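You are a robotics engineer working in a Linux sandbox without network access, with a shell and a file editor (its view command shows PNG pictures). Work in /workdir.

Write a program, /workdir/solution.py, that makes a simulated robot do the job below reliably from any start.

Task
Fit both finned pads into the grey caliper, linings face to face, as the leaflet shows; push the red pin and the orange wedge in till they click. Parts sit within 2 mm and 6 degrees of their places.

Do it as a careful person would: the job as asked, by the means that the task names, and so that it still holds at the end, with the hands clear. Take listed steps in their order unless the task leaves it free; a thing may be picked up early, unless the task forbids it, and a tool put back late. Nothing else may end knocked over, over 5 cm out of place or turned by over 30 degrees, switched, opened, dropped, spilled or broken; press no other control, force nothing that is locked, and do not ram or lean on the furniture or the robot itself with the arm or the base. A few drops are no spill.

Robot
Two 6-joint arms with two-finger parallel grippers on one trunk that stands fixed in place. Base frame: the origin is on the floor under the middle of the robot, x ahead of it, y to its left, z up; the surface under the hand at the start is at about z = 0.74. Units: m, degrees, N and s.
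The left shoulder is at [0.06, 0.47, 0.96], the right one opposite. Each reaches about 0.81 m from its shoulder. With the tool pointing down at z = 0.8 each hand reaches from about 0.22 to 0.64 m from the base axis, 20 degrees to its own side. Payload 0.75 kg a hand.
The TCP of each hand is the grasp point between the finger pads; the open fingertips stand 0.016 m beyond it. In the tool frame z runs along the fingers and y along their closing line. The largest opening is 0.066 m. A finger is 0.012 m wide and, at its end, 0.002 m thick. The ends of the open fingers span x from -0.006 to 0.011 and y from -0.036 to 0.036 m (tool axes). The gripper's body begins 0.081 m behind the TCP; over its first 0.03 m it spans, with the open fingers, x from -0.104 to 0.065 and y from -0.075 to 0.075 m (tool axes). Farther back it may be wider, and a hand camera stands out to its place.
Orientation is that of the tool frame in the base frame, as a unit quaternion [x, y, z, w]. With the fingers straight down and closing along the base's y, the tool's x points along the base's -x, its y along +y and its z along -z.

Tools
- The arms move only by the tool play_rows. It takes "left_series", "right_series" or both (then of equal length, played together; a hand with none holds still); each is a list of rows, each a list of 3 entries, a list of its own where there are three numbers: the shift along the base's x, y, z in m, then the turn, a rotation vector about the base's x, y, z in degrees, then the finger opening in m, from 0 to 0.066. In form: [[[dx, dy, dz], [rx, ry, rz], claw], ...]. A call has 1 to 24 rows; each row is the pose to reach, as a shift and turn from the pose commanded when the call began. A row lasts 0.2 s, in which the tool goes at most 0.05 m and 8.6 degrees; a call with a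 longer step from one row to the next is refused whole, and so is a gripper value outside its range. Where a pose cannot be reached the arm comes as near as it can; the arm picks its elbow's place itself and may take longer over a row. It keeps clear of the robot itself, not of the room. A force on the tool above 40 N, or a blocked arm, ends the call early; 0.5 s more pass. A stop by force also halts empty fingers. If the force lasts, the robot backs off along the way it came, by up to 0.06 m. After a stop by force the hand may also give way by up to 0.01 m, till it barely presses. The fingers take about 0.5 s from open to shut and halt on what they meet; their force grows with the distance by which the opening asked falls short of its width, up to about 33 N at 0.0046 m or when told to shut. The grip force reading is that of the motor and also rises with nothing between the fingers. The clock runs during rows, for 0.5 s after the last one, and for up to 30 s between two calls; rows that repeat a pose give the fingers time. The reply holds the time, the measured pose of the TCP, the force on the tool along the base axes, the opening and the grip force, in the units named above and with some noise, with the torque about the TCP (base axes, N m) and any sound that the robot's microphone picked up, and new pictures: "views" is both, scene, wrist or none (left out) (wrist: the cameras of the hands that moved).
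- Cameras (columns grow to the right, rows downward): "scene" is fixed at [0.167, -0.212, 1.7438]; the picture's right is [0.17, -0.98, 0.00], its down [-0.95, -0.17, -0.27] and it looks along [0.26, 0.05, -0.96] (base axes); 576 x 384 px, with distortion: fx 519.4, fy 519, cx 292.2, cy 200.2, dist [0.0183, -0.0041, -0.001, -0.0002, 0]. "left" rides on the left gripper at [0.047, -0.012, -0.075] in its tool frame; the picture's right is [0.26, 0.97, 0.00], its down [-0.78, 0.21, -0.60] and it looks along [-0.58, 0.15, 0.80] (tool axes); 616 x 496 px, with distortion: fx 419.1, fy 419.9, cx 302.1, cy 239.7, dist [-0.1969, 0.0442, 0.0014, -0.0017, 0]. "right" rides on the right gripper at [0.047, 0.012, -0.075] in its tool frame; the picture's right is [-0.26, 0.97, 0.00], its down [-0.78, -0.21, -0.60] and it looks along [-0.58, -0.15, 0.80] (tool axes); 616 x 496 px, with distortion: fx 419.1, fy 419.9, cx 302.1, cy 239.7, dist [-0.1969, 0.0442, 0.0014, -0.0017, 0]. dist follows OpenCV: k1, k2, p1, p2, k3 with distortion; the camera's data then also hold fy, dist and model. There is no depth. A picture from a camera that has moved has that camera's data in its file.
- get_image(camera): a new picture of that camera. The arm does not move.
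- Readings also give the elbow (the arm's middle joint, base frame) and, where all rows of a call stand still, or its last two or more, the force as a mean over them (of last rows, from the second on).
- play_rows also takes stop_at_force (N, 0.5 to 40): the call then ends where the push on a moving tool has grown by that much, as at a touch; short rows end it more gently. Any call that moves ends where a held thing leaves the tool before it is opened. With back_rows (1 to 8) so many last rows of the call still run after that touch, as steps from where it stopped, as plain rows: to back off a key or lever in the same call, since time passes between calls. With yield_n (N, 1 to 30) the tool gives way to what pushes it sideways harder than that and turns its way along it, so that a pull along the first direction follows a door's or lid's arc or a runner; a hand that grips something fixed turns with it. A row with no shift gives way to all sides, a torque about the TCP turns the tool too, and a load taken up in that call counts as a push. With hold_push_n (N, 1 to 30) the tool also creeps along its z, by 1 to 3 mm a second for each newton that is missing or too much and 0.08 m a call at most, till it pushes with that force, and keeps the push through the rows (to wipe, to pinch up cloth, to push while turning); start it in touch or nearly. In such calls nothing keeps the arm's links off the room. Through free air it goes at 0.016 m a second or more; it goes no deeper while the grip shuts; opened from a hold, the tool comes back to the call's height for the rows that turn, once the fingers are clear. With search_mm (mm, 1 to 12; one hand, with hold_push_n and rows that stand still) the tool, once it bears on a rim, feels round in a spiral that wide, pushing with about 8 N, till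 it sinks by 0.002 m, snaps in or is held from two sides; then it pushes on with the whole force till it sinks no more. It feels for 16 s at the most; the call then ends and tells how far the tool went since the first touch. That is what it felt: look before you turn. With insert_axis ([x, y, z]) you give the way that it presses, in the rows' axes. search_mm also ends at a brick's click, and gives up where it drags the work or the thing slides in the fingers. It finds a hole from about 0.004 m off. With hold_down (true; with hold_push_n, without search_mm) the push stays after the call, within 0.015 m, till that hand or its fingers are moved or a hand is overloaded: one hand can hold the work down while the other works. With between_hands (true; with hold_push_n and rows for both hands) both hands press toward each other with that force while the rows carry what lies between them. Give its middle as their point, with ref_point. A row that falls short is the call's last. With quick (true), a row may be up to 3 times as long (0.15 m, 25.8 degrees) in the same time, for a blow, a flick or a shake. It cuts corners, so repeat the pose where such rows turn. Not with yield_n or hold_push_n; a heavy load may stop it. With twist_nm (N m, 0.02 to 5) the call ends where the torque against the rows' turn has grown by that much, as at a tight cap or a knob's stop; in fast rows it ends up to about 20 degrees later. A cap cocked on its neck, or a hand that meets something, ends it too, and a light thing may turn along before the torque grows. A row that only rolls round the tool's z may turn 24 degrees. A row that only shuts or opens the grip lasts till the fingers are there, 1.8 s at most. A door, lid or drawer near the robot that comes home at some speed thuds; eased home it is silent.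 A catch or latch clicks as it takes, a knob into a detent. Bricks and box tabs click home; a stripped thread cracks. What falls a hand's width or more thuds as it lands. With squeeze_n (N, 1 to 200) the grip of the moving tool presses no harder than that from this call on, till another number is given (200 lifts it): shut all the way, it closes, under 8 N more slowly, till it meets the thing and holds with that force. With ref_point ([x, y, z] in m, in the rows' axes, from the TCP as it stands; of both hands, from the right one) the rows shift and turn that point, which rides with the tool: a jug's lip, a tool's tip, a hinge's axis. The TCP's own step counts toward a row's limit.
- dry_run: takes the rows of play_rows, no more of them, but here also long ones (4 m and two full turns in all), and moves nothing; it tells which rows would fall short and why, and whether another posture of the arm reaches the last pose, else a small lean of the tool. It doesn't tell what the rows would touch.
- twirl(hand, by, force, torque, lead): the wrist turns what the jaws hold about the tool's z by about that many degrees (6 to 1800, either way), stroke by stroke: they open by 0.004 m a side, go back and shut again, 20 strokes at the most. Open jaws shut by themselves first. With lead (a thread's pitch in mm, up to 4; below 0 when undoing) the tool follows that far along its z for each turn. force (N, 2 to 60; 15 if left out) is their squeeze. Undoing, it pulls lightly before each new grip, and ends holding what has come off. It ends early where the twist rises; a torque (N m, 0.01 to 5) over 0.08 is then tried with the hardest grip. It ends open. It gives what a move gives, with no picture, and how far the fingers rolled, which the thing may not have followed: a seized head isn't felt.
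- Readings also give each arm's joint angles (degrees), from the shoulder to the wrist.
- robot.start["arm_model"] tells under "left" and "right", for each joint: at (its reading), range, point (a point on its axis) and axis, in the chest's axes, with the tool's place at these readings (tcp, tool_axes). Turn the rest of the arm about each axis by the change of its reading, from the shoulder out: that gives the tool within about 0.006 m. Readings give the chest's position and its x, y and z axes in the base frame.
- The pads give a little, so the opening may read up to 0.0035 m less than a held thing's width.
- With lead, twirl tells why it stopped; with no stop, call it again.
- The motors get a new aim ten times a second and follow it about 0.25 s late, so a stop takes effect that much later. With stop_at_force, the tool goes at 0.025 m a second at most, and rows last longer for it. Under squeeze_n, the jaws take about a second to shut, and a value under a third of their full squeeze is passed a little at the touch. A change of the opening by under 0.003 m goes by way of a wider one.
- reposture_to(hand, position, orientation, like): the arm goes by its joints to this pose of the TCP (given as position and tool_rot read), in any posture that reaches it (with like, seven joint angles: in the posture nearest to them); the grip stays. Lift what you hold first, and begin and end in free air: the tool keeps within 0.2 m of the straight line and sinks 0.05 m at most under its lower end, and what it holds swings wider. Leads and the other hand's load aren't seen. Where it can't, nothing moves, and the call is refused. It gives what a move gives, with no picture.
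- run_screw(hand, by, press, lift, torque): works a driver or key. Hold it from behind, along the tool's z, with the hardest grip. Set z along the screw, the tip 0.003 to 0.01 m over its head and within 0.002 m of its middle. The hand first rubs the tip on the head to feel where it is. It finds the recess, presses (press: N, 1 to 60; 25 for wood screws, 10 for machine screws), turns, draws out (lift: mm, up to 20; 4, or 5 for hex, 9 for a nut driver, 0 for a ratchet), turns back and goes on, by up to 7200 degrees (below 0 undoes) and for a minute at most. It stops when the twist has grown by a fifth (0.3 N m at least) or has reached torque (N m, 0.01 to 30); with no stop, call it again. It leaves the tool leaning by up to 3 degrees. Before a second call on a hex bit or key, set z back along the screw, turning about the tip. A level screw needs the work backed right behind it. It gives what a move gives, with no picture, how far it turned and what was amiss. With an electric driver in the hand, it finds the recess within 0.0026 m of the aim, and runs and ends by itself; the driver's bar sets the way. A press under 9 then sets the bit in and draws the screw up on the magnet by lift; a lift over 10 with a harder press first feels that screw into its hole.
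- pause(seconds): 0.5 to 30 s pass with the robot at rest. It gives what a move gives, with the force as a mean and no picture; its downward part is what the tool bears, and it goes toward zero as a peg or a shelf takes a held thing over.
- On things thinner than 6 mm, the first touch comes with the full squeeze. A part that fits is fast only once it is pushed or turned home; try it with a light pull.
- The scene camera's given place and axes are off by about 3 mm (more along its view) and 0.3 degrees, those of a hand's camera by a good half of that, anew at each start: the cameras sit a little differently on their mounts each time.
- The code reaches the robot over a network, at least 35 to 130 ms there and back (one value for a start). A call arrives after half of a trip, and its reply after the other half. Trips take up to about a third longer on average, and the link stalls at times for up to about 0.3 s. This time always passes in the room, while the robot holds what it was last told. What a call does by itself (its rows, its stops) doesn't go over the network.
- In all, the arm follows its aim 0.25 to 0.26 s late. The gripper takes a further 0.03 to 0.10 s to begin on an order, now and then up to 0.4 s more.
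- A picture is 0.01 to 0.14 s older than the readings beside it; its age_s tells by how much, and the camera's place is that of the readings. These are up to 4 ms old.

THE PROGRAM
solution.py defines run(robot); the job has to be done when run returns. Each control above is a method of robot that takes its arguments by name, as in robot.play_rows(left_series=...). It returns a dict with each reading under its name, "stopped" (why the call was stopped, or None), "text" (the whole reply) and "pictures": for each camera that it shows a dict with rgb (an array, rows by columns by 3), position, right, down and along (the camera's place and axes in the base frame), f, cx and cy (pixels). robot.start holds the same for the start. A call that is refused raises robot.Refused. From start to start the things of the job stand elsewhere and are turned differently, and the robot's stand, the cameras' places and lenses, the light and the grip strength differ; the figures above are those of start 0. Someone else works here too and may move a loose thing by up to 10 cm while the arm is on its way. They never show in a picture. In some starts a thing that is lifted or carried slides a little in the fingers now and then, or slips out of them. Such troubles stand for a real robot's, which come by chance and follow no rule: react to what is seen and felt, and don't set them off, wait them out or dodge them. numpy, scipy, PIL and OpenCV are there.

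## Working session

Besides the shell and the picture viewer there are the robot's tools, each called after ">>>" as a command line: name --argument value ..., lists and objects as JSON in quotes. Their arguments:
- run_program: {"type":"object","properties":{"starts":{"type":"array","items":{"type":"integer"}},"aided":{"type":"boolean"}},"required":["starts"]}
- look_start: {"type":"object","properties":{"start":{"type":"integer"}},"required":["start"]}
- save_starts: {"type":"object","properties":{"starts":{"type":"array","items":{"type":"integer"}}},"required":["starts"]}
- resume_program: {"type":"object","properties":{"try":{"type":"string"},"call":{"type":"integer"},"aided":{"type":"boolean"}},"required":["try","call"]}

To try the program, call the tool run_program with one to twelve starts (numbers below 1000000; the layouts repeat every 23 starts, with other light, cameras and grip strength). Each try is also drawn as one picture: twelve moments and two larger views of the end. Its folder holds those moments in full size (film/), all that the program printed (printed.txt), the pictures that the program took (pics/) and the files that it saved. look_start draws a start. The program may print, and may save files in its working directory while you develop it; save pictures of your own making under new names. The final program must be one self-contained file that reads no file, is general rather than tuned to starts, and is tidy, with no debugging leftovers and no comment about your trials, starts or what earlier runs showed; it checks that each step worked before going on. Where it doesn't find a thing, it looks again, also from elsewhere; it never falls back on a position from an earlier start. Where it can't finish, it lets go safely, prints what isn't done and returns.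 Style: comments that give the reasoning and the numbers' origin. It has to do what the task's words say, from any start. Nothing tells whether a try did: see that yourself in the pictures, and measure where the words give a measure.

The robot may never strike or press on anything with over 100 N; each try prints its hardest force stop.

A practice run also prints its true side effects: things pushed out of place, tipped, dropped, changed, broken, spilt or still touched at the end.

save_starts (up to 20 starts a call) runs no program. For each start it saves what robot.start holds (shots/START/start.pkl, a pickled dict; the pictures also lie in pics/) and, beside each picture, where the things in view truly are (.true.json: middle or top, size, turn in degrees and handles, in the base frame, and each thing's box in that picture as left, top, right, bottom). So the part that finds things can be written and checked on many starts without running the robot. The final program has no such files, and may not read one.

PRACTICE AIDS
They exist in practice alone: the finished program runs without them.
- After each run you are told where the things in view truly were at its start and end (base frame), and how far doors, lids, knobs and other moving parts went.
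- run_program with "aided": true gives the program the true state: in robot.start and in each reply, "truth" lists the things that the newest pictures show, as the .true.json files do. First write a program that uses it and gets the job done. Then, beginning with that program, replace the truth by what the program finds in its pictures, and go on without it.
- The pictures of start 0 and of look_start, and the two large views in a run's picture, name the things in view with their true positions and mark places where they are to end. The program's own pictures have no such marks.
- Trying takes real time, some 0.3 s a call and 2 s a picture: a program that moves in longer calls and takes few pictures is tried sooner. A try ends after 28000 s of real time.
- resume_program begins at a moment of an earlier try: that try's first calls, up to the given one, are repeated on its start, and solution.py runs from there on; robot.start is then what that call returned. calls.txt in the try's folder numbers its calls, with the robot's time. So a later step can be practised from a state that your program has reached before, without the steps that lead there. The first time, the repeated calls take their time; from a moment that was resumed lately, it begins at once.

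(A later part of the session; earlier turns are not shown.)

View /workdir/v/sc0.png

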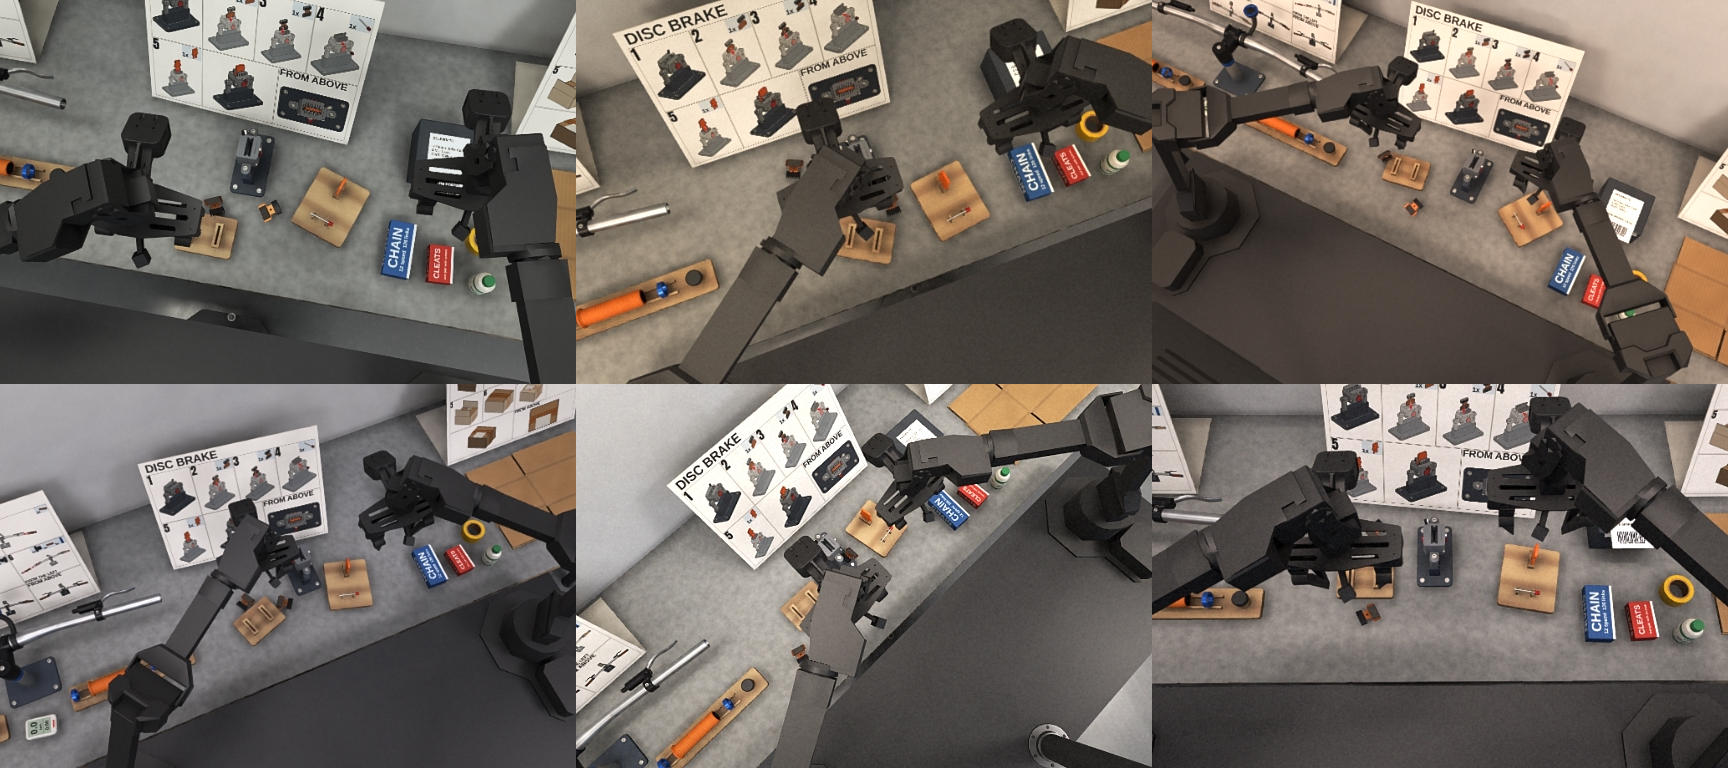

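View /workdir/v/sc1.png

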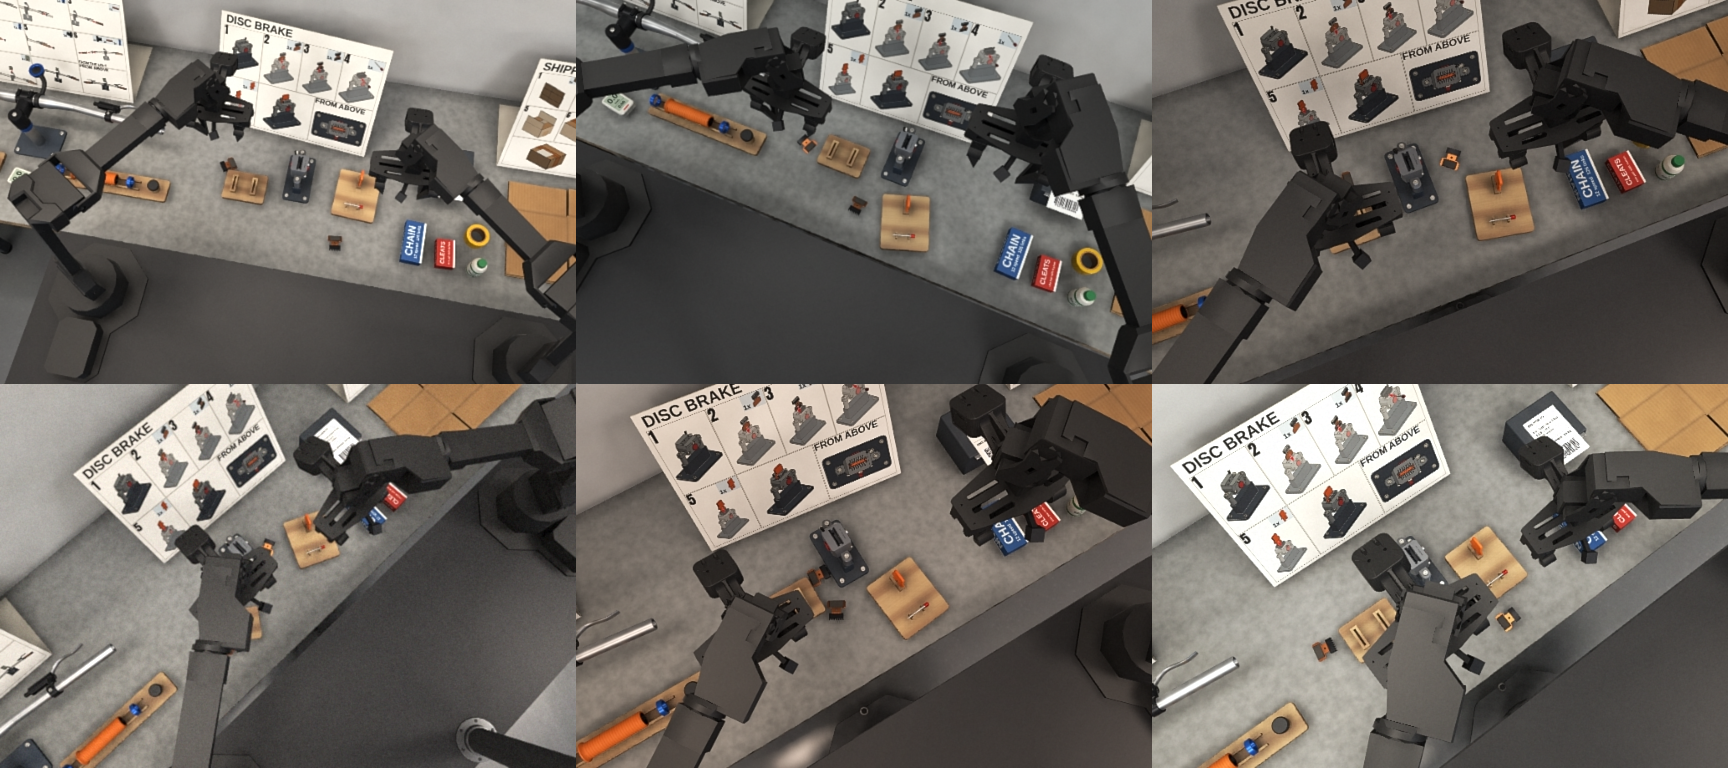

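View /workdir/v/sc2.png

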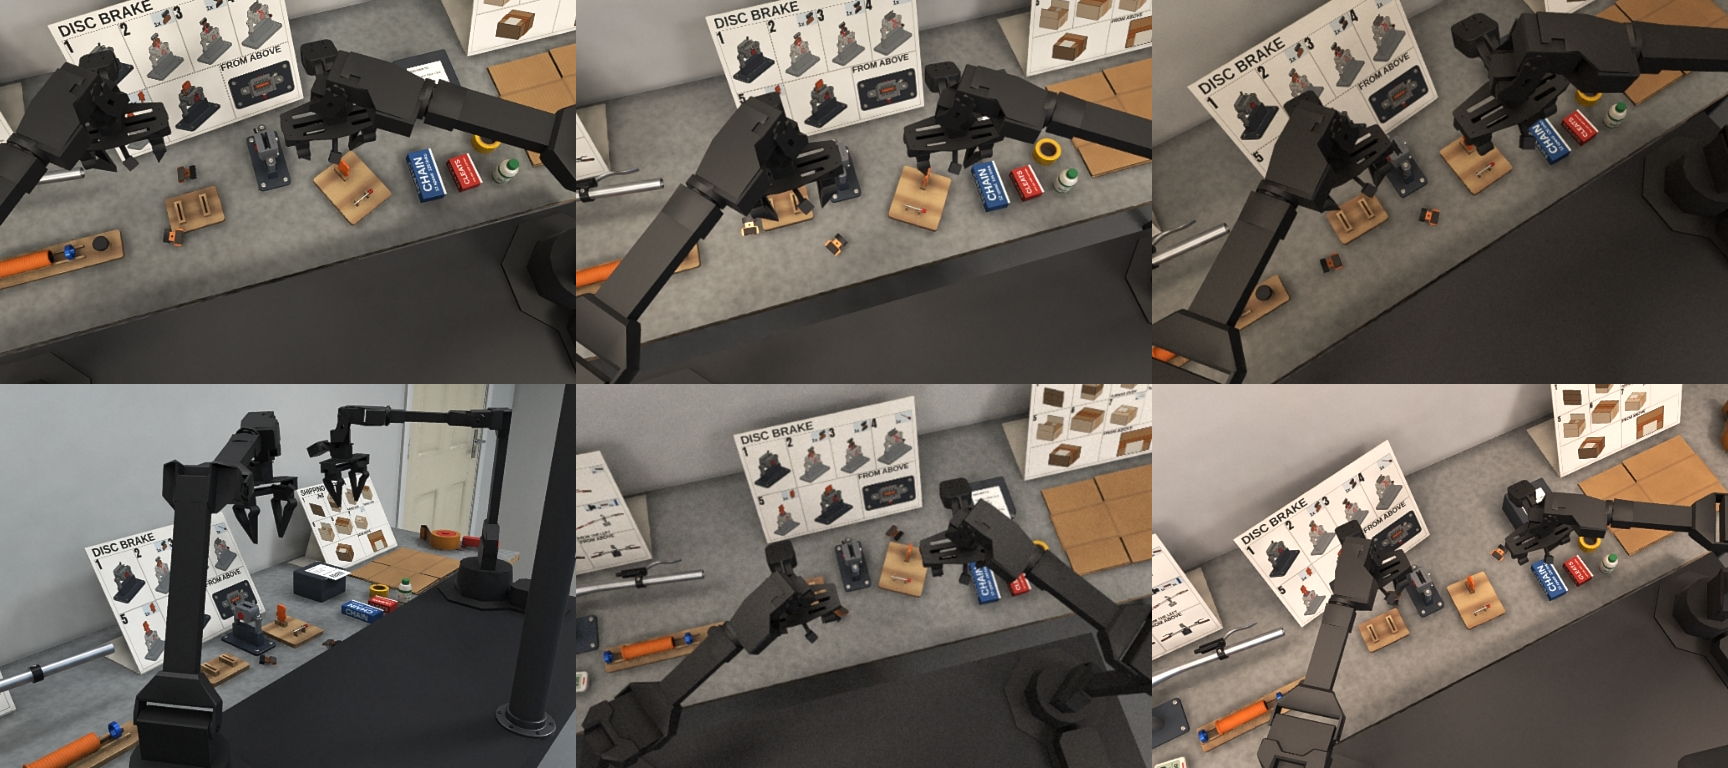

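View /workdir/v/sc3.png

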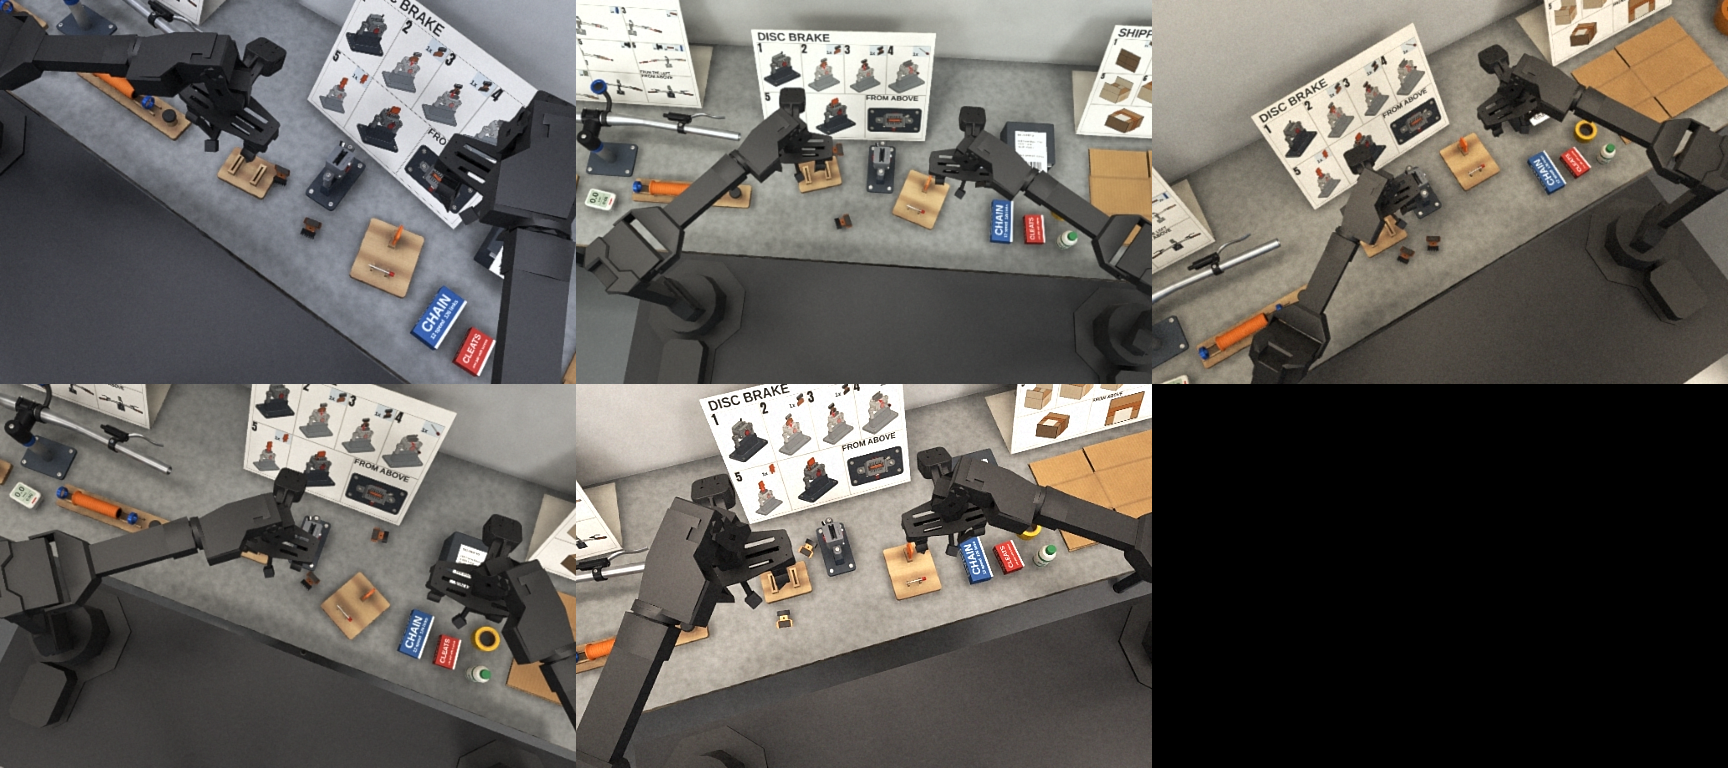

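>>> look_start --start 15

```text
t: 0.0
left_position: [0.2829, 0.0641, 1.0731]
left_tool_rot: [0.001, 1.0, 0.005, -0.004]
left_wrist_force: [0.1, -0.4, 0.7]
left_torque: [-0.01, 0.01, 0.0]
left_width: 0.0659
left_finger_force: 0.0
left_joint angles: [61.2, 22.9, 0.0, 55.6, 0.0, 102.2, 61.1]
left_elbow: [0.1429, 0.3201, 1.213]
right_position: [0.3717, -0.3036, 1.0659]
right_tool_rot: [-0.001, 1.0, -0.003, -0.004]
right_wrist_force: [0.2, 0.5, 0.3]
right_torque: [0.0, 0.01, 0.02]
right_width: 0.0659
right_finger_force: 0.1
right_joint angles: [28.1, -0.7, 0.0, 89.8, 0.0, 91.6, 28.0]
right_elbow: [0.109, -0.444, 1.261]
chest position: [0.0002, -0.0001, 0.96]
chest axes: [[1.0, 0.0, 0.0], [0.0, 1.0, 0.0], [0.0, 0.0, 1.0]]
pictures: runs/003_start15/pics/000_scene.png, runs/003_start15/pics/000_right.png, runs/003_start15/pics/000_left.png
```

```bash
cd /workdir; mkdir -p dev; cat > dev/base0.py <<'E'
import numpy as np, pickle, time, cv2
from scipy.spatial.transform import Rotation as Rot
def unit(v):
    v=np.asarray(v,float); return v/np.linalg.norm(v)
CAM={'left':(np.array([0.047,-0.012,-0.075]),),'right':(np.array([0.047,0.012,-0.075]),)}
class Arm:
    def __init__(s,robot,name):
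        s.r=robot; s.n=name; st=robot.start
        s.read(st); s.cp=s.p.copy(); s.cR=s.R.copy(); s.claw=0.066
        pic=st['pictures'][name]
        Rc=np.array([pic['right'],pic['down'],pic['along']]).T
        u,_,vt=np.linalg.svd(s.R.T@Rc); s.Rtc=u@vt; s.ptc=s.R.T@(pic['position']-s.p)
        print(name,s.Rtc,s.ptc)
    def read(s,d):
        s.last=d
        s.p=np.array(d[s.n+'_position']); s.R=Rot.from_quat(d[s.n+'_tool_rot']).as_matrix()
    def go(s,p=None,R=None,claw=None,v=0.04,w=8,hold=0,**kw):
        p=s.cp if p is None else np.asarray(p,float); R=s.cR if R is None else R
        if claw is not None: s.claw=claw
        while True:
            dp=p-s.cp; rv=Rot.from_matrix(R@s.cR.T).as_rotvec(degrees=True)
            n=int(max(1,np.ceil(np.linalg.norm(dp)/v),np.ceil(np.linalg.norm(rv)/w)))
            m=min(n,24-hold)
            rows=[[list(dp*k/n),list(rv*k/n),s.claw] for k in range(1,m+1)]
            rows+= [rows[-1]]*hold
            d=s.r.play_rows(**{s.n+'_series':rows},**kw)
            s.cp=s.cp+dp*m/n; s.cR=Rot.from_rotvec(rv*m/n,degrees=True).as_matrix()@s.cR
            s.read(d)
            if d['stopped']: print('STOP',d['text']); break
            if m==n: break
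        return d
    def lookat(s,target,direction,dist,up):
        # camera looks along direction; 'up' is roughly the picture's down
        z=unit(direction); x=unit(np.cross(up,z)); y=np.cross(z,x)
        Rc=np.array([x,y,z]).T
        R=Rc@s.Rtc.T; p=np.asarray(target)-z*dist-R@s.ptc
        return p,R
def toolR(yaw=0,pitch=0,roll=0):
    # yaw about base z, pitch>0: fingers lean forward (away), roll about tool z
    return (Rot.from_euler('z',yaw,degrees=True)*Rot.from_euler('y',180-pitch,degrees=True)*Rot.from_euler('z',roll,degrees=True)).as_matrix()
LOG=[]
def snap(a,tag=''):
    d=a.r.get_image(camera=a.n)
    LOG.append((tag,a.n,d,a.last))
    pickle.dump(LOG,open('log.pkl','wb'))
    print(tag,'cmd',a.cp.round(4),'err mm',((a.p-a.cp)*1000).round(1),'rot err',Rot.from_matrix(a.R@a.cR.T).as_rotvec(degrees=True).round(2),a.last[a.n+'_joint angles'],a.last[a.n+'_wrist_force'])
    return d
E
cat > dev/e1.py <<'E'
def run(robot):
    import os
    print(os.getcwd(),os.listdir('.'),os.cpu_count())
    print(robot.start.get('truth'))
    L=Arm(robot,'left'); R=Arm(robot,'right')
    L.go([0.3,0.3,1.0])
    print(L.last['text'])
    d=robot.get_image(camera='scene'); print(d.keys(), d['text'])
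    R.go([0.42,-0.12,0.95],toolR(0,-20)); snap(R,'a')
    R.go([0.45,-0.12,0.98],toolR(0,25)); snap(R,'leaf')
    R.go([0.54,-0.18,0.96],toolR(0,30)); snap(R,'leaf')
    R.go([0.54,-0.05,0.96],toolR(0,30)); snap(R,'leaf')
    R.go([0.44,-0.10,0.90],toolR(0,0)); snap(R,'cal')
    R.go([0.46,-0.14,0.88],toolR(45,0)); snap(R,'cal')
    R.go([0.48,-0.14,0.88],toolR(90,0)); snap(R,'cal')
    R.go([0.40,-0.2,1.0],toolR(0,0))
E
cat dev/base0.py dev/e1.py > solution.py
```

```text
(no output)
```

>>> run_program --starts '[0]' --aided true

```text
start 0: the program ran to its end; ended at 19 s after 17 calls; force stops 0; side effects: none; picture: runs/004_start0/film.png
truly, at the start (base frame, m): finned pad middle [0.412, -0.123, 0.743], turned -56.0 degrees; finned pad middle [0.401, -0.014, 0.749], turned 179.0 degrees; pad pin middle [0.407, -0.224, 0.766], turned -5.0 degrees; transport wedge middle [0.471, -0.252, 0.779], turned -109.0 degrees; address label middle [0.54, -0.44, 0.815], turned -90.0 degrees; chain box middle [0.375, -0.38, 0.754], turned -2.0 degrees; pad board middle [0.342, -0.01, 0.752], turned -91.0 degrees; cleat box middle [0.36, -0.46, 0.753], turned 3.0 degrees; sealant bottle middle [0.335, -0.535, 0.777], turned -90.0 degrees; rim tape roll middle [0.42, -0.535, 0.753], turned -90.0 degrees; label feeder middle [0.566, -0.44, 0.777], turned -90.0 degrees; pin board middle [0.439, -0.239, 0.754], turned -109.0 degrees; bar end stopper middle [0.4, 0.292, 0.768], turned -90.0 degrees; shipping carton left bottom flap middle [0.378, -0.685, 0.748], turned to 0.0 degrees (shut 90.0, open 0.0); shipping carton left wall middle [0.465, -0.685, 0.748], turned to 2.0 degrees (shut 90.0, open 0.0)
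truly, at the end (base frame, m): finned pad middle [0.412, -0.123, 0.743], turned -56.0 degrees; finned pad middle [0.401, -0.014, 0.749], turned 179.0 degrees; pad pin middle [0.407, -0.224, 0.766], turned -5.0 degrees; transport wedge middle [0.471, -0.252, 0.779], turned -109.0 degrees; pin board middle [0.439, -0.239, 0.754], turned -109.0 degrees; bar end stopper middle [0.4, 0.292, 0.768], turned -90.0 degrees; lock collar middle [0.4, 0.353, 0.772], turned 2.0 degrees; flanged grip middle [0.4, 0.447, 0.772], turned -3.0 degrees; chain box middle [0.375, -0.38, 0.754], turned -2.0 degrees; right grip rest middle [0.4, 0.41, 0.756], turned -90.0 degrees; pad board middle [0.342, -0.01, 0.752], turned -91.0 degrees; address label middle [0.54, -0.44, 0.815], turned -90.0 degrees; cleat box middle [0.36, -0.46, 0.753], turned 3.0 degrees; brake leaflet middle [0.689, -0.052, 0.873], turned -95.0 degrees; label feeder middle [0.566, -0.44, 0.777], turned -90.0 degrees; sealant bottle middle [0.335, -0.535, 0.777], turned -90.0 degrees
truly, parts that move: shipping carton left bottom flap turns from 90 (shut) to 0 (open) degrees: 0 at the start, 0 to 0 on the way, 0 at the end; shipping carton left wall turns from 90 (shut) to 0 (open) degrees: 2 at the start, 2 to 2 on the way, 2 at the end
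.748], 'handles': [[0.348, -0.709, 0.749]], 'moves': 'turns', 'axis': [0.0, -1.0, 0.03], 'pivot': [0.416, -0.685, 0.748], 'now': 0.0, 'shut_open': [90.0, 0.0]}, {'name': 'shipping carton left wall', 'centre': [0.465, -0.685, 0.748], 'moves': 'turns', 'axis': [-1.0, 0.0, 0.0], 'pivot': [0.465, -0.76, 0.749], 'now': 2.0, 'shut_open': [90.0, 0.0]}]
left [[ 0.25697393 -0.77445088 -0.57809189]
 [ 0.96641773  0.20659867  0.15281937]
 [ 0.00108192 -0.59794885  0.80153353]] [ 0.04832882 -0.01203722 -0.07558657]
right [[-0.25629546 -0.77485102 -0.57785684]
 [ 0.96659749 -0.20631357 -0.15206581]
 [-0.00139136 -0.59752875  0.80184628]] [ 0.04635796  0.01259682 -0.0755912 ]
t: 2.3
left_position: [0.301, 0.2992, 1.0057]
left_tool_rot: [0.002, 1.0, 0.004, -0.008]
left_wrist_force: [10.8, -6.6, 3.7]
left_torque: [0.3, 0.26, 0.01]
left_width: 0.066
left_finger_force: 0.0
left_joint angles: [35.2, -10.3, 0.0, 111.9, 0.1, 79.4, 35.0]
left_elbow: [0.0639, 0.467, 1.2659]
right_position: [0.3783, -0.3929, 1.0632]
right_tool_rot: [0.0, 1.0, -0.002, -0.005]
right_wrist_force: [1.6, 0.0, 0.3]
right_torque: [0.04, 0.16, 0.02]
right_width: 0.066
right_finger_force: 0.0
right_joint angles: [13.7, -5.6, 0.0, 95.9, 0.0, 90.4, 13.6]
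right_elbow: [0.089, -0.463, 1.264]
left joints allow a turn about the tool's z of: [210.0, -140.0]
chest position: [0.0001, -0.0001, 0.9601]
chest axes: [[1.0, 0.0, 0.0], [0.0, 1.0, 0.0], [0.0, 0.0, 1.0]]
dict_keys(['stopped', 'text', 'taken', 'truth', 'pictures']) taken
a cmd [ 0.42 -0.12  0.95] err mm [ 1.2 -0.2 -2.4] rot err [-0.6  -0.42 -0.13] [39.4, 45.0, 0.0, 43.9, 12.5, 106.5, 41.4] [-21.4, -18.6, -6.1]
leaf cmd [ 0.45 -0.12  0.98] err mm [  0.8   0.6 -18. ] rot err [-1.68  1.46 -0.37] [48.9, 24.8, 0.0, 77.3, -20.7, 64.8, 55.5] [14.7, 16.4, 1.4]
leaf cmd [ 0.54 -0.18  0.96] err mm [-4.6 -0.7 -2.1] rot err [-0.05  0.2  -0.25] [37.6, 25.7, 0.0, 78.4, -22.3, 53.8, 47.6] [-8.5, -6.1, 0.9]
leaf cmd [ 0.54 -0.05  0.96] err mm [-1.  -1.8 -7.2] rot err [-0.58 -0.02 -0.04] [47.9, 49.3, 0.0, 37.7, -23.2, 73.6, 50.6] [-19.8, -23.4, -5.2]
cal cmd [ 0.44 -0.1   0.9 ] err mm [ -2.6   0.3 -19.3] rot err [-1.6   0.57 -0.  ] [44.7, 41.0, 0.0, 61.8, -0.7, 78.7, 44.8] [17.4, 18.2, -2.7]
cal cmd [ 0.46 -0.14  0.88] err mm [ -3.4  -2.4 -18.7] rot err [-1.06  1.67 -0.08] [39.5, 39.4, 0.0, 68.7, 0.2, 74.0, -5.5] [18.6, 15.2, -2.3]
cal cmd [ 0.48 -0.14  0.88] err mm [-4.3 -0.9 -3.3] rot err [ 0.16  1.13 -0.4 ] [38.1, 40.9, 0.0, 62.8, 0.8, 77.0, -51.8] [-17.5, -13.9, -0.3]
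```

```bash
cd /workdir; ls -R runs/004_start0 | head -70; head -c 400 runs/004_start0/printed.txt; cat runs/004_start0/calls.txt | cut -c1-200
cat > mont.py <<'E'
import sys,glob
from PIL import Image, ImageDraw
# usage: mont.py out cols scale files...
out,cols,sc=sys.argv[1],int(sys.argv[2]),float(sys.argv[3]); fs=sys.argv[4:]
ims=[Image.open(f).convert('RGB') for f in fs]
w=int(max(i.width for i in ims)*sc);h=int(max(i.height for i in ims)*sc)
im=Image.new('RGB',(w*cols,h*((len(ims)+cols-1)//cols)))
for k,i in enumerate(ims):
    i=i.resize((int(i.width*sc),int(i.height*sc)),Image.LANCZOS); ImageDraw.Draw(i).text((3,3),fs[k].split('/')[-1],fill=(255,255,0))
    im.paste(i,(k%cols*w,k//cols*h))
im.save(out)
E
python3 mont.py v/a.png 3 1 runs/004_start0/pics/*_right.png
```

```text
runs/004_start0:
calls.txt
film
film.png
log.pkl
pics
printed.txt
solution.py

runs/004_start0/film:
00_0s.png
01_0s.png
02_2s.png
03_2s.png
04_8s.png
05_8s.png
06_13s.png
07_13s.png
08_18s.png
09_18s.png
10_19s.png
11_19s.png

runs/004_start0/pics:
000_left.json
000_left.png
000_right.json
000_right.png
000_scene.json
000_scene.png
002_scene.json
002_scene.png
004_right.json
004_right.png
006_right.json
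006_right.png
009_right.json
009_right.png
011_right.json
011_right.png
013_right.json
013_right.png
016_right.json
016_right.png
018_right.json
018_right.png
/workdir/runs/004_start0 ['.link', 'solution.py', 'printed.txt', 'pics'] 2
[{'name': 'finned pad', 'centre': [0.412, -0.123, 0.743], 'size': [0.011, 0.036, 0.039], 'yaw': -56.0, 'tilt': 76, 'foot_top_z': [0.733, 0.753]}, {'name': 'finned pad', 'centre': [0.401, -0.014, 0.749], 'size': [0.011, 0.036, 0.039], 'yaw': 179.0, 'tilt': 69, 'foot_top_z': [0.733, 0.765]}, {'name': 'pad pin', 'centre': [0.41 2.3 s play_rows
2 2.4 s get_image
3 4.8 s play_rows
4 4.9 s get_image
5 6.7 s play_rows
6 6.8 s get_image
7 8.1 s play_rows
8 8.2 s get_image
9 9.7 s play_rows
10 9.8 s get_image
11 11.3 s play_rows
12 11.5 s get_image
13 13.3 s play_rows
14 13.4 s get_image
15 15.3 s play_rows
16 15.4 s get_image
17 18.4 s play_rows
```

View /workdir/v/a.png

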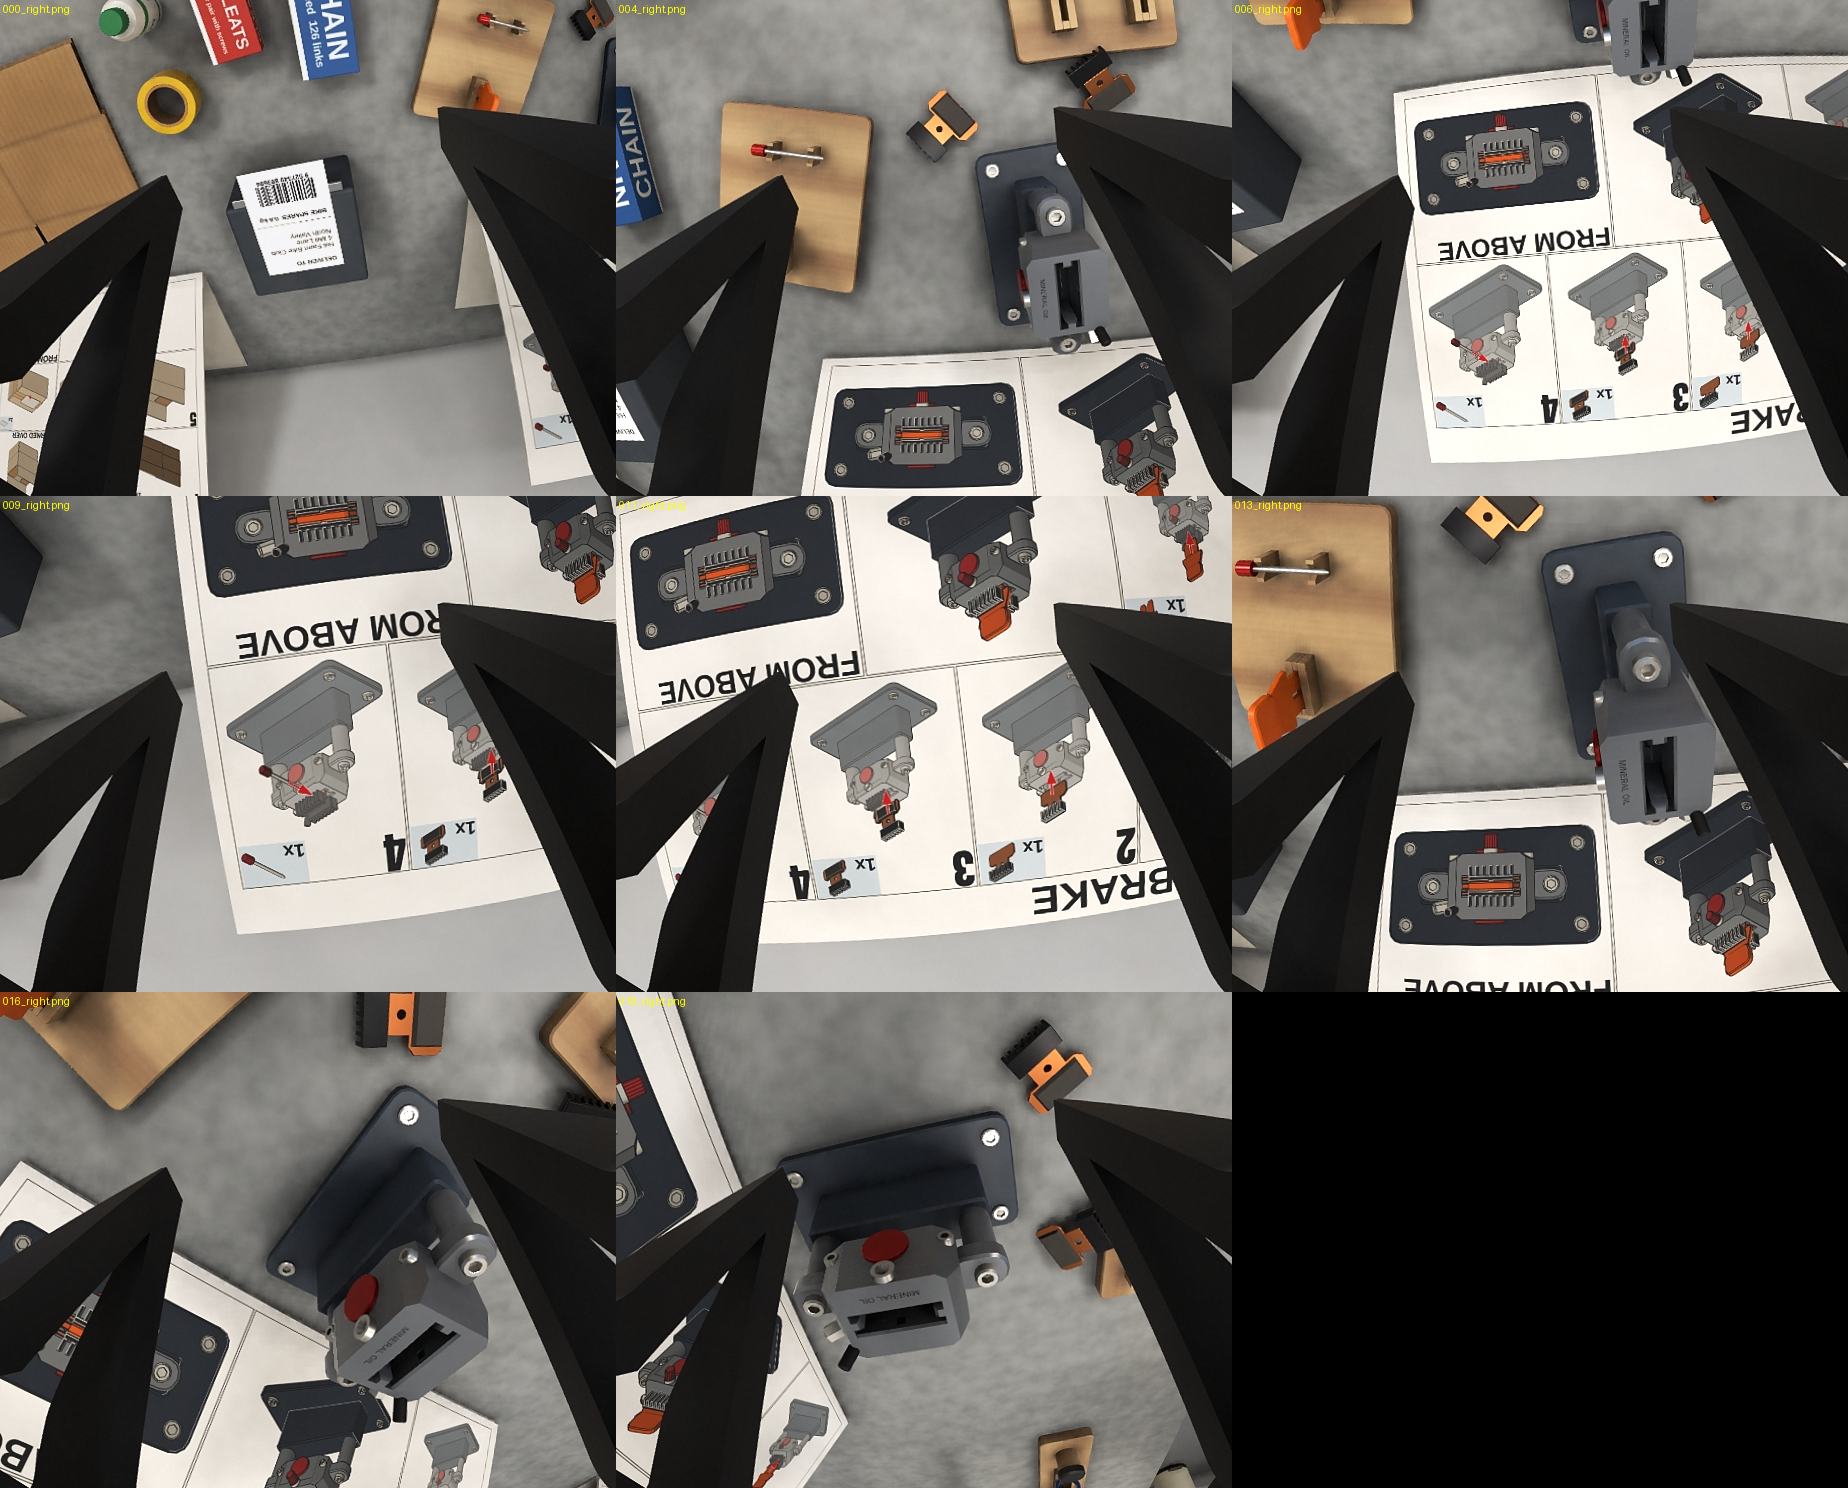

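```bash
cd /workdir; cat > crop.py <<'E'
import sys
from PIL import Image
import numpy as np
# crop.py out cols scale gamma  file:x0,y0,x1,y1[,rot] ...
out,cols,sc,g=sys.argv[1],int(sys.argv[2]),float(sys.argv[3]),float(sys.argv[4])
ims=[]
for a in sys.argv[5:]:
    f,b=a.split(':'); b=list(map(int,b.split(',')))
    i=Image.open(f).convert('RGB').crop(b[:4]); i=i.resize((int(i.width*sc),int(i.height*sc)),Image.BICUBIC)
    if len(b)>4: i=i.rotate(b[4],expand=True)
    ims.append(Image.fromarray((255*(np.asarray(i)/255.)**g).astype('uint8')))
w=max(i.width for i in ims);h=max(i.height for i in ims)
im=Image.new('RGB',(w*cols,h*((len(ims)+cols-1)//cols)))
for k,i in enumerate(ims): im.paste(i,(k%cols*w,k//cols*h))
im.save(out)
E
P=runs/004_start0/pics; python3 crop.py v/a.png 2 3.5 0.7 $P/011_right.png:0,0,240,170,180 $P/011_right.png:250,0,490,170,180 $P/011_right.png:220,180,460,350,180 $P/018_right.png:170,200,410,370
```

```text
(no output)
```

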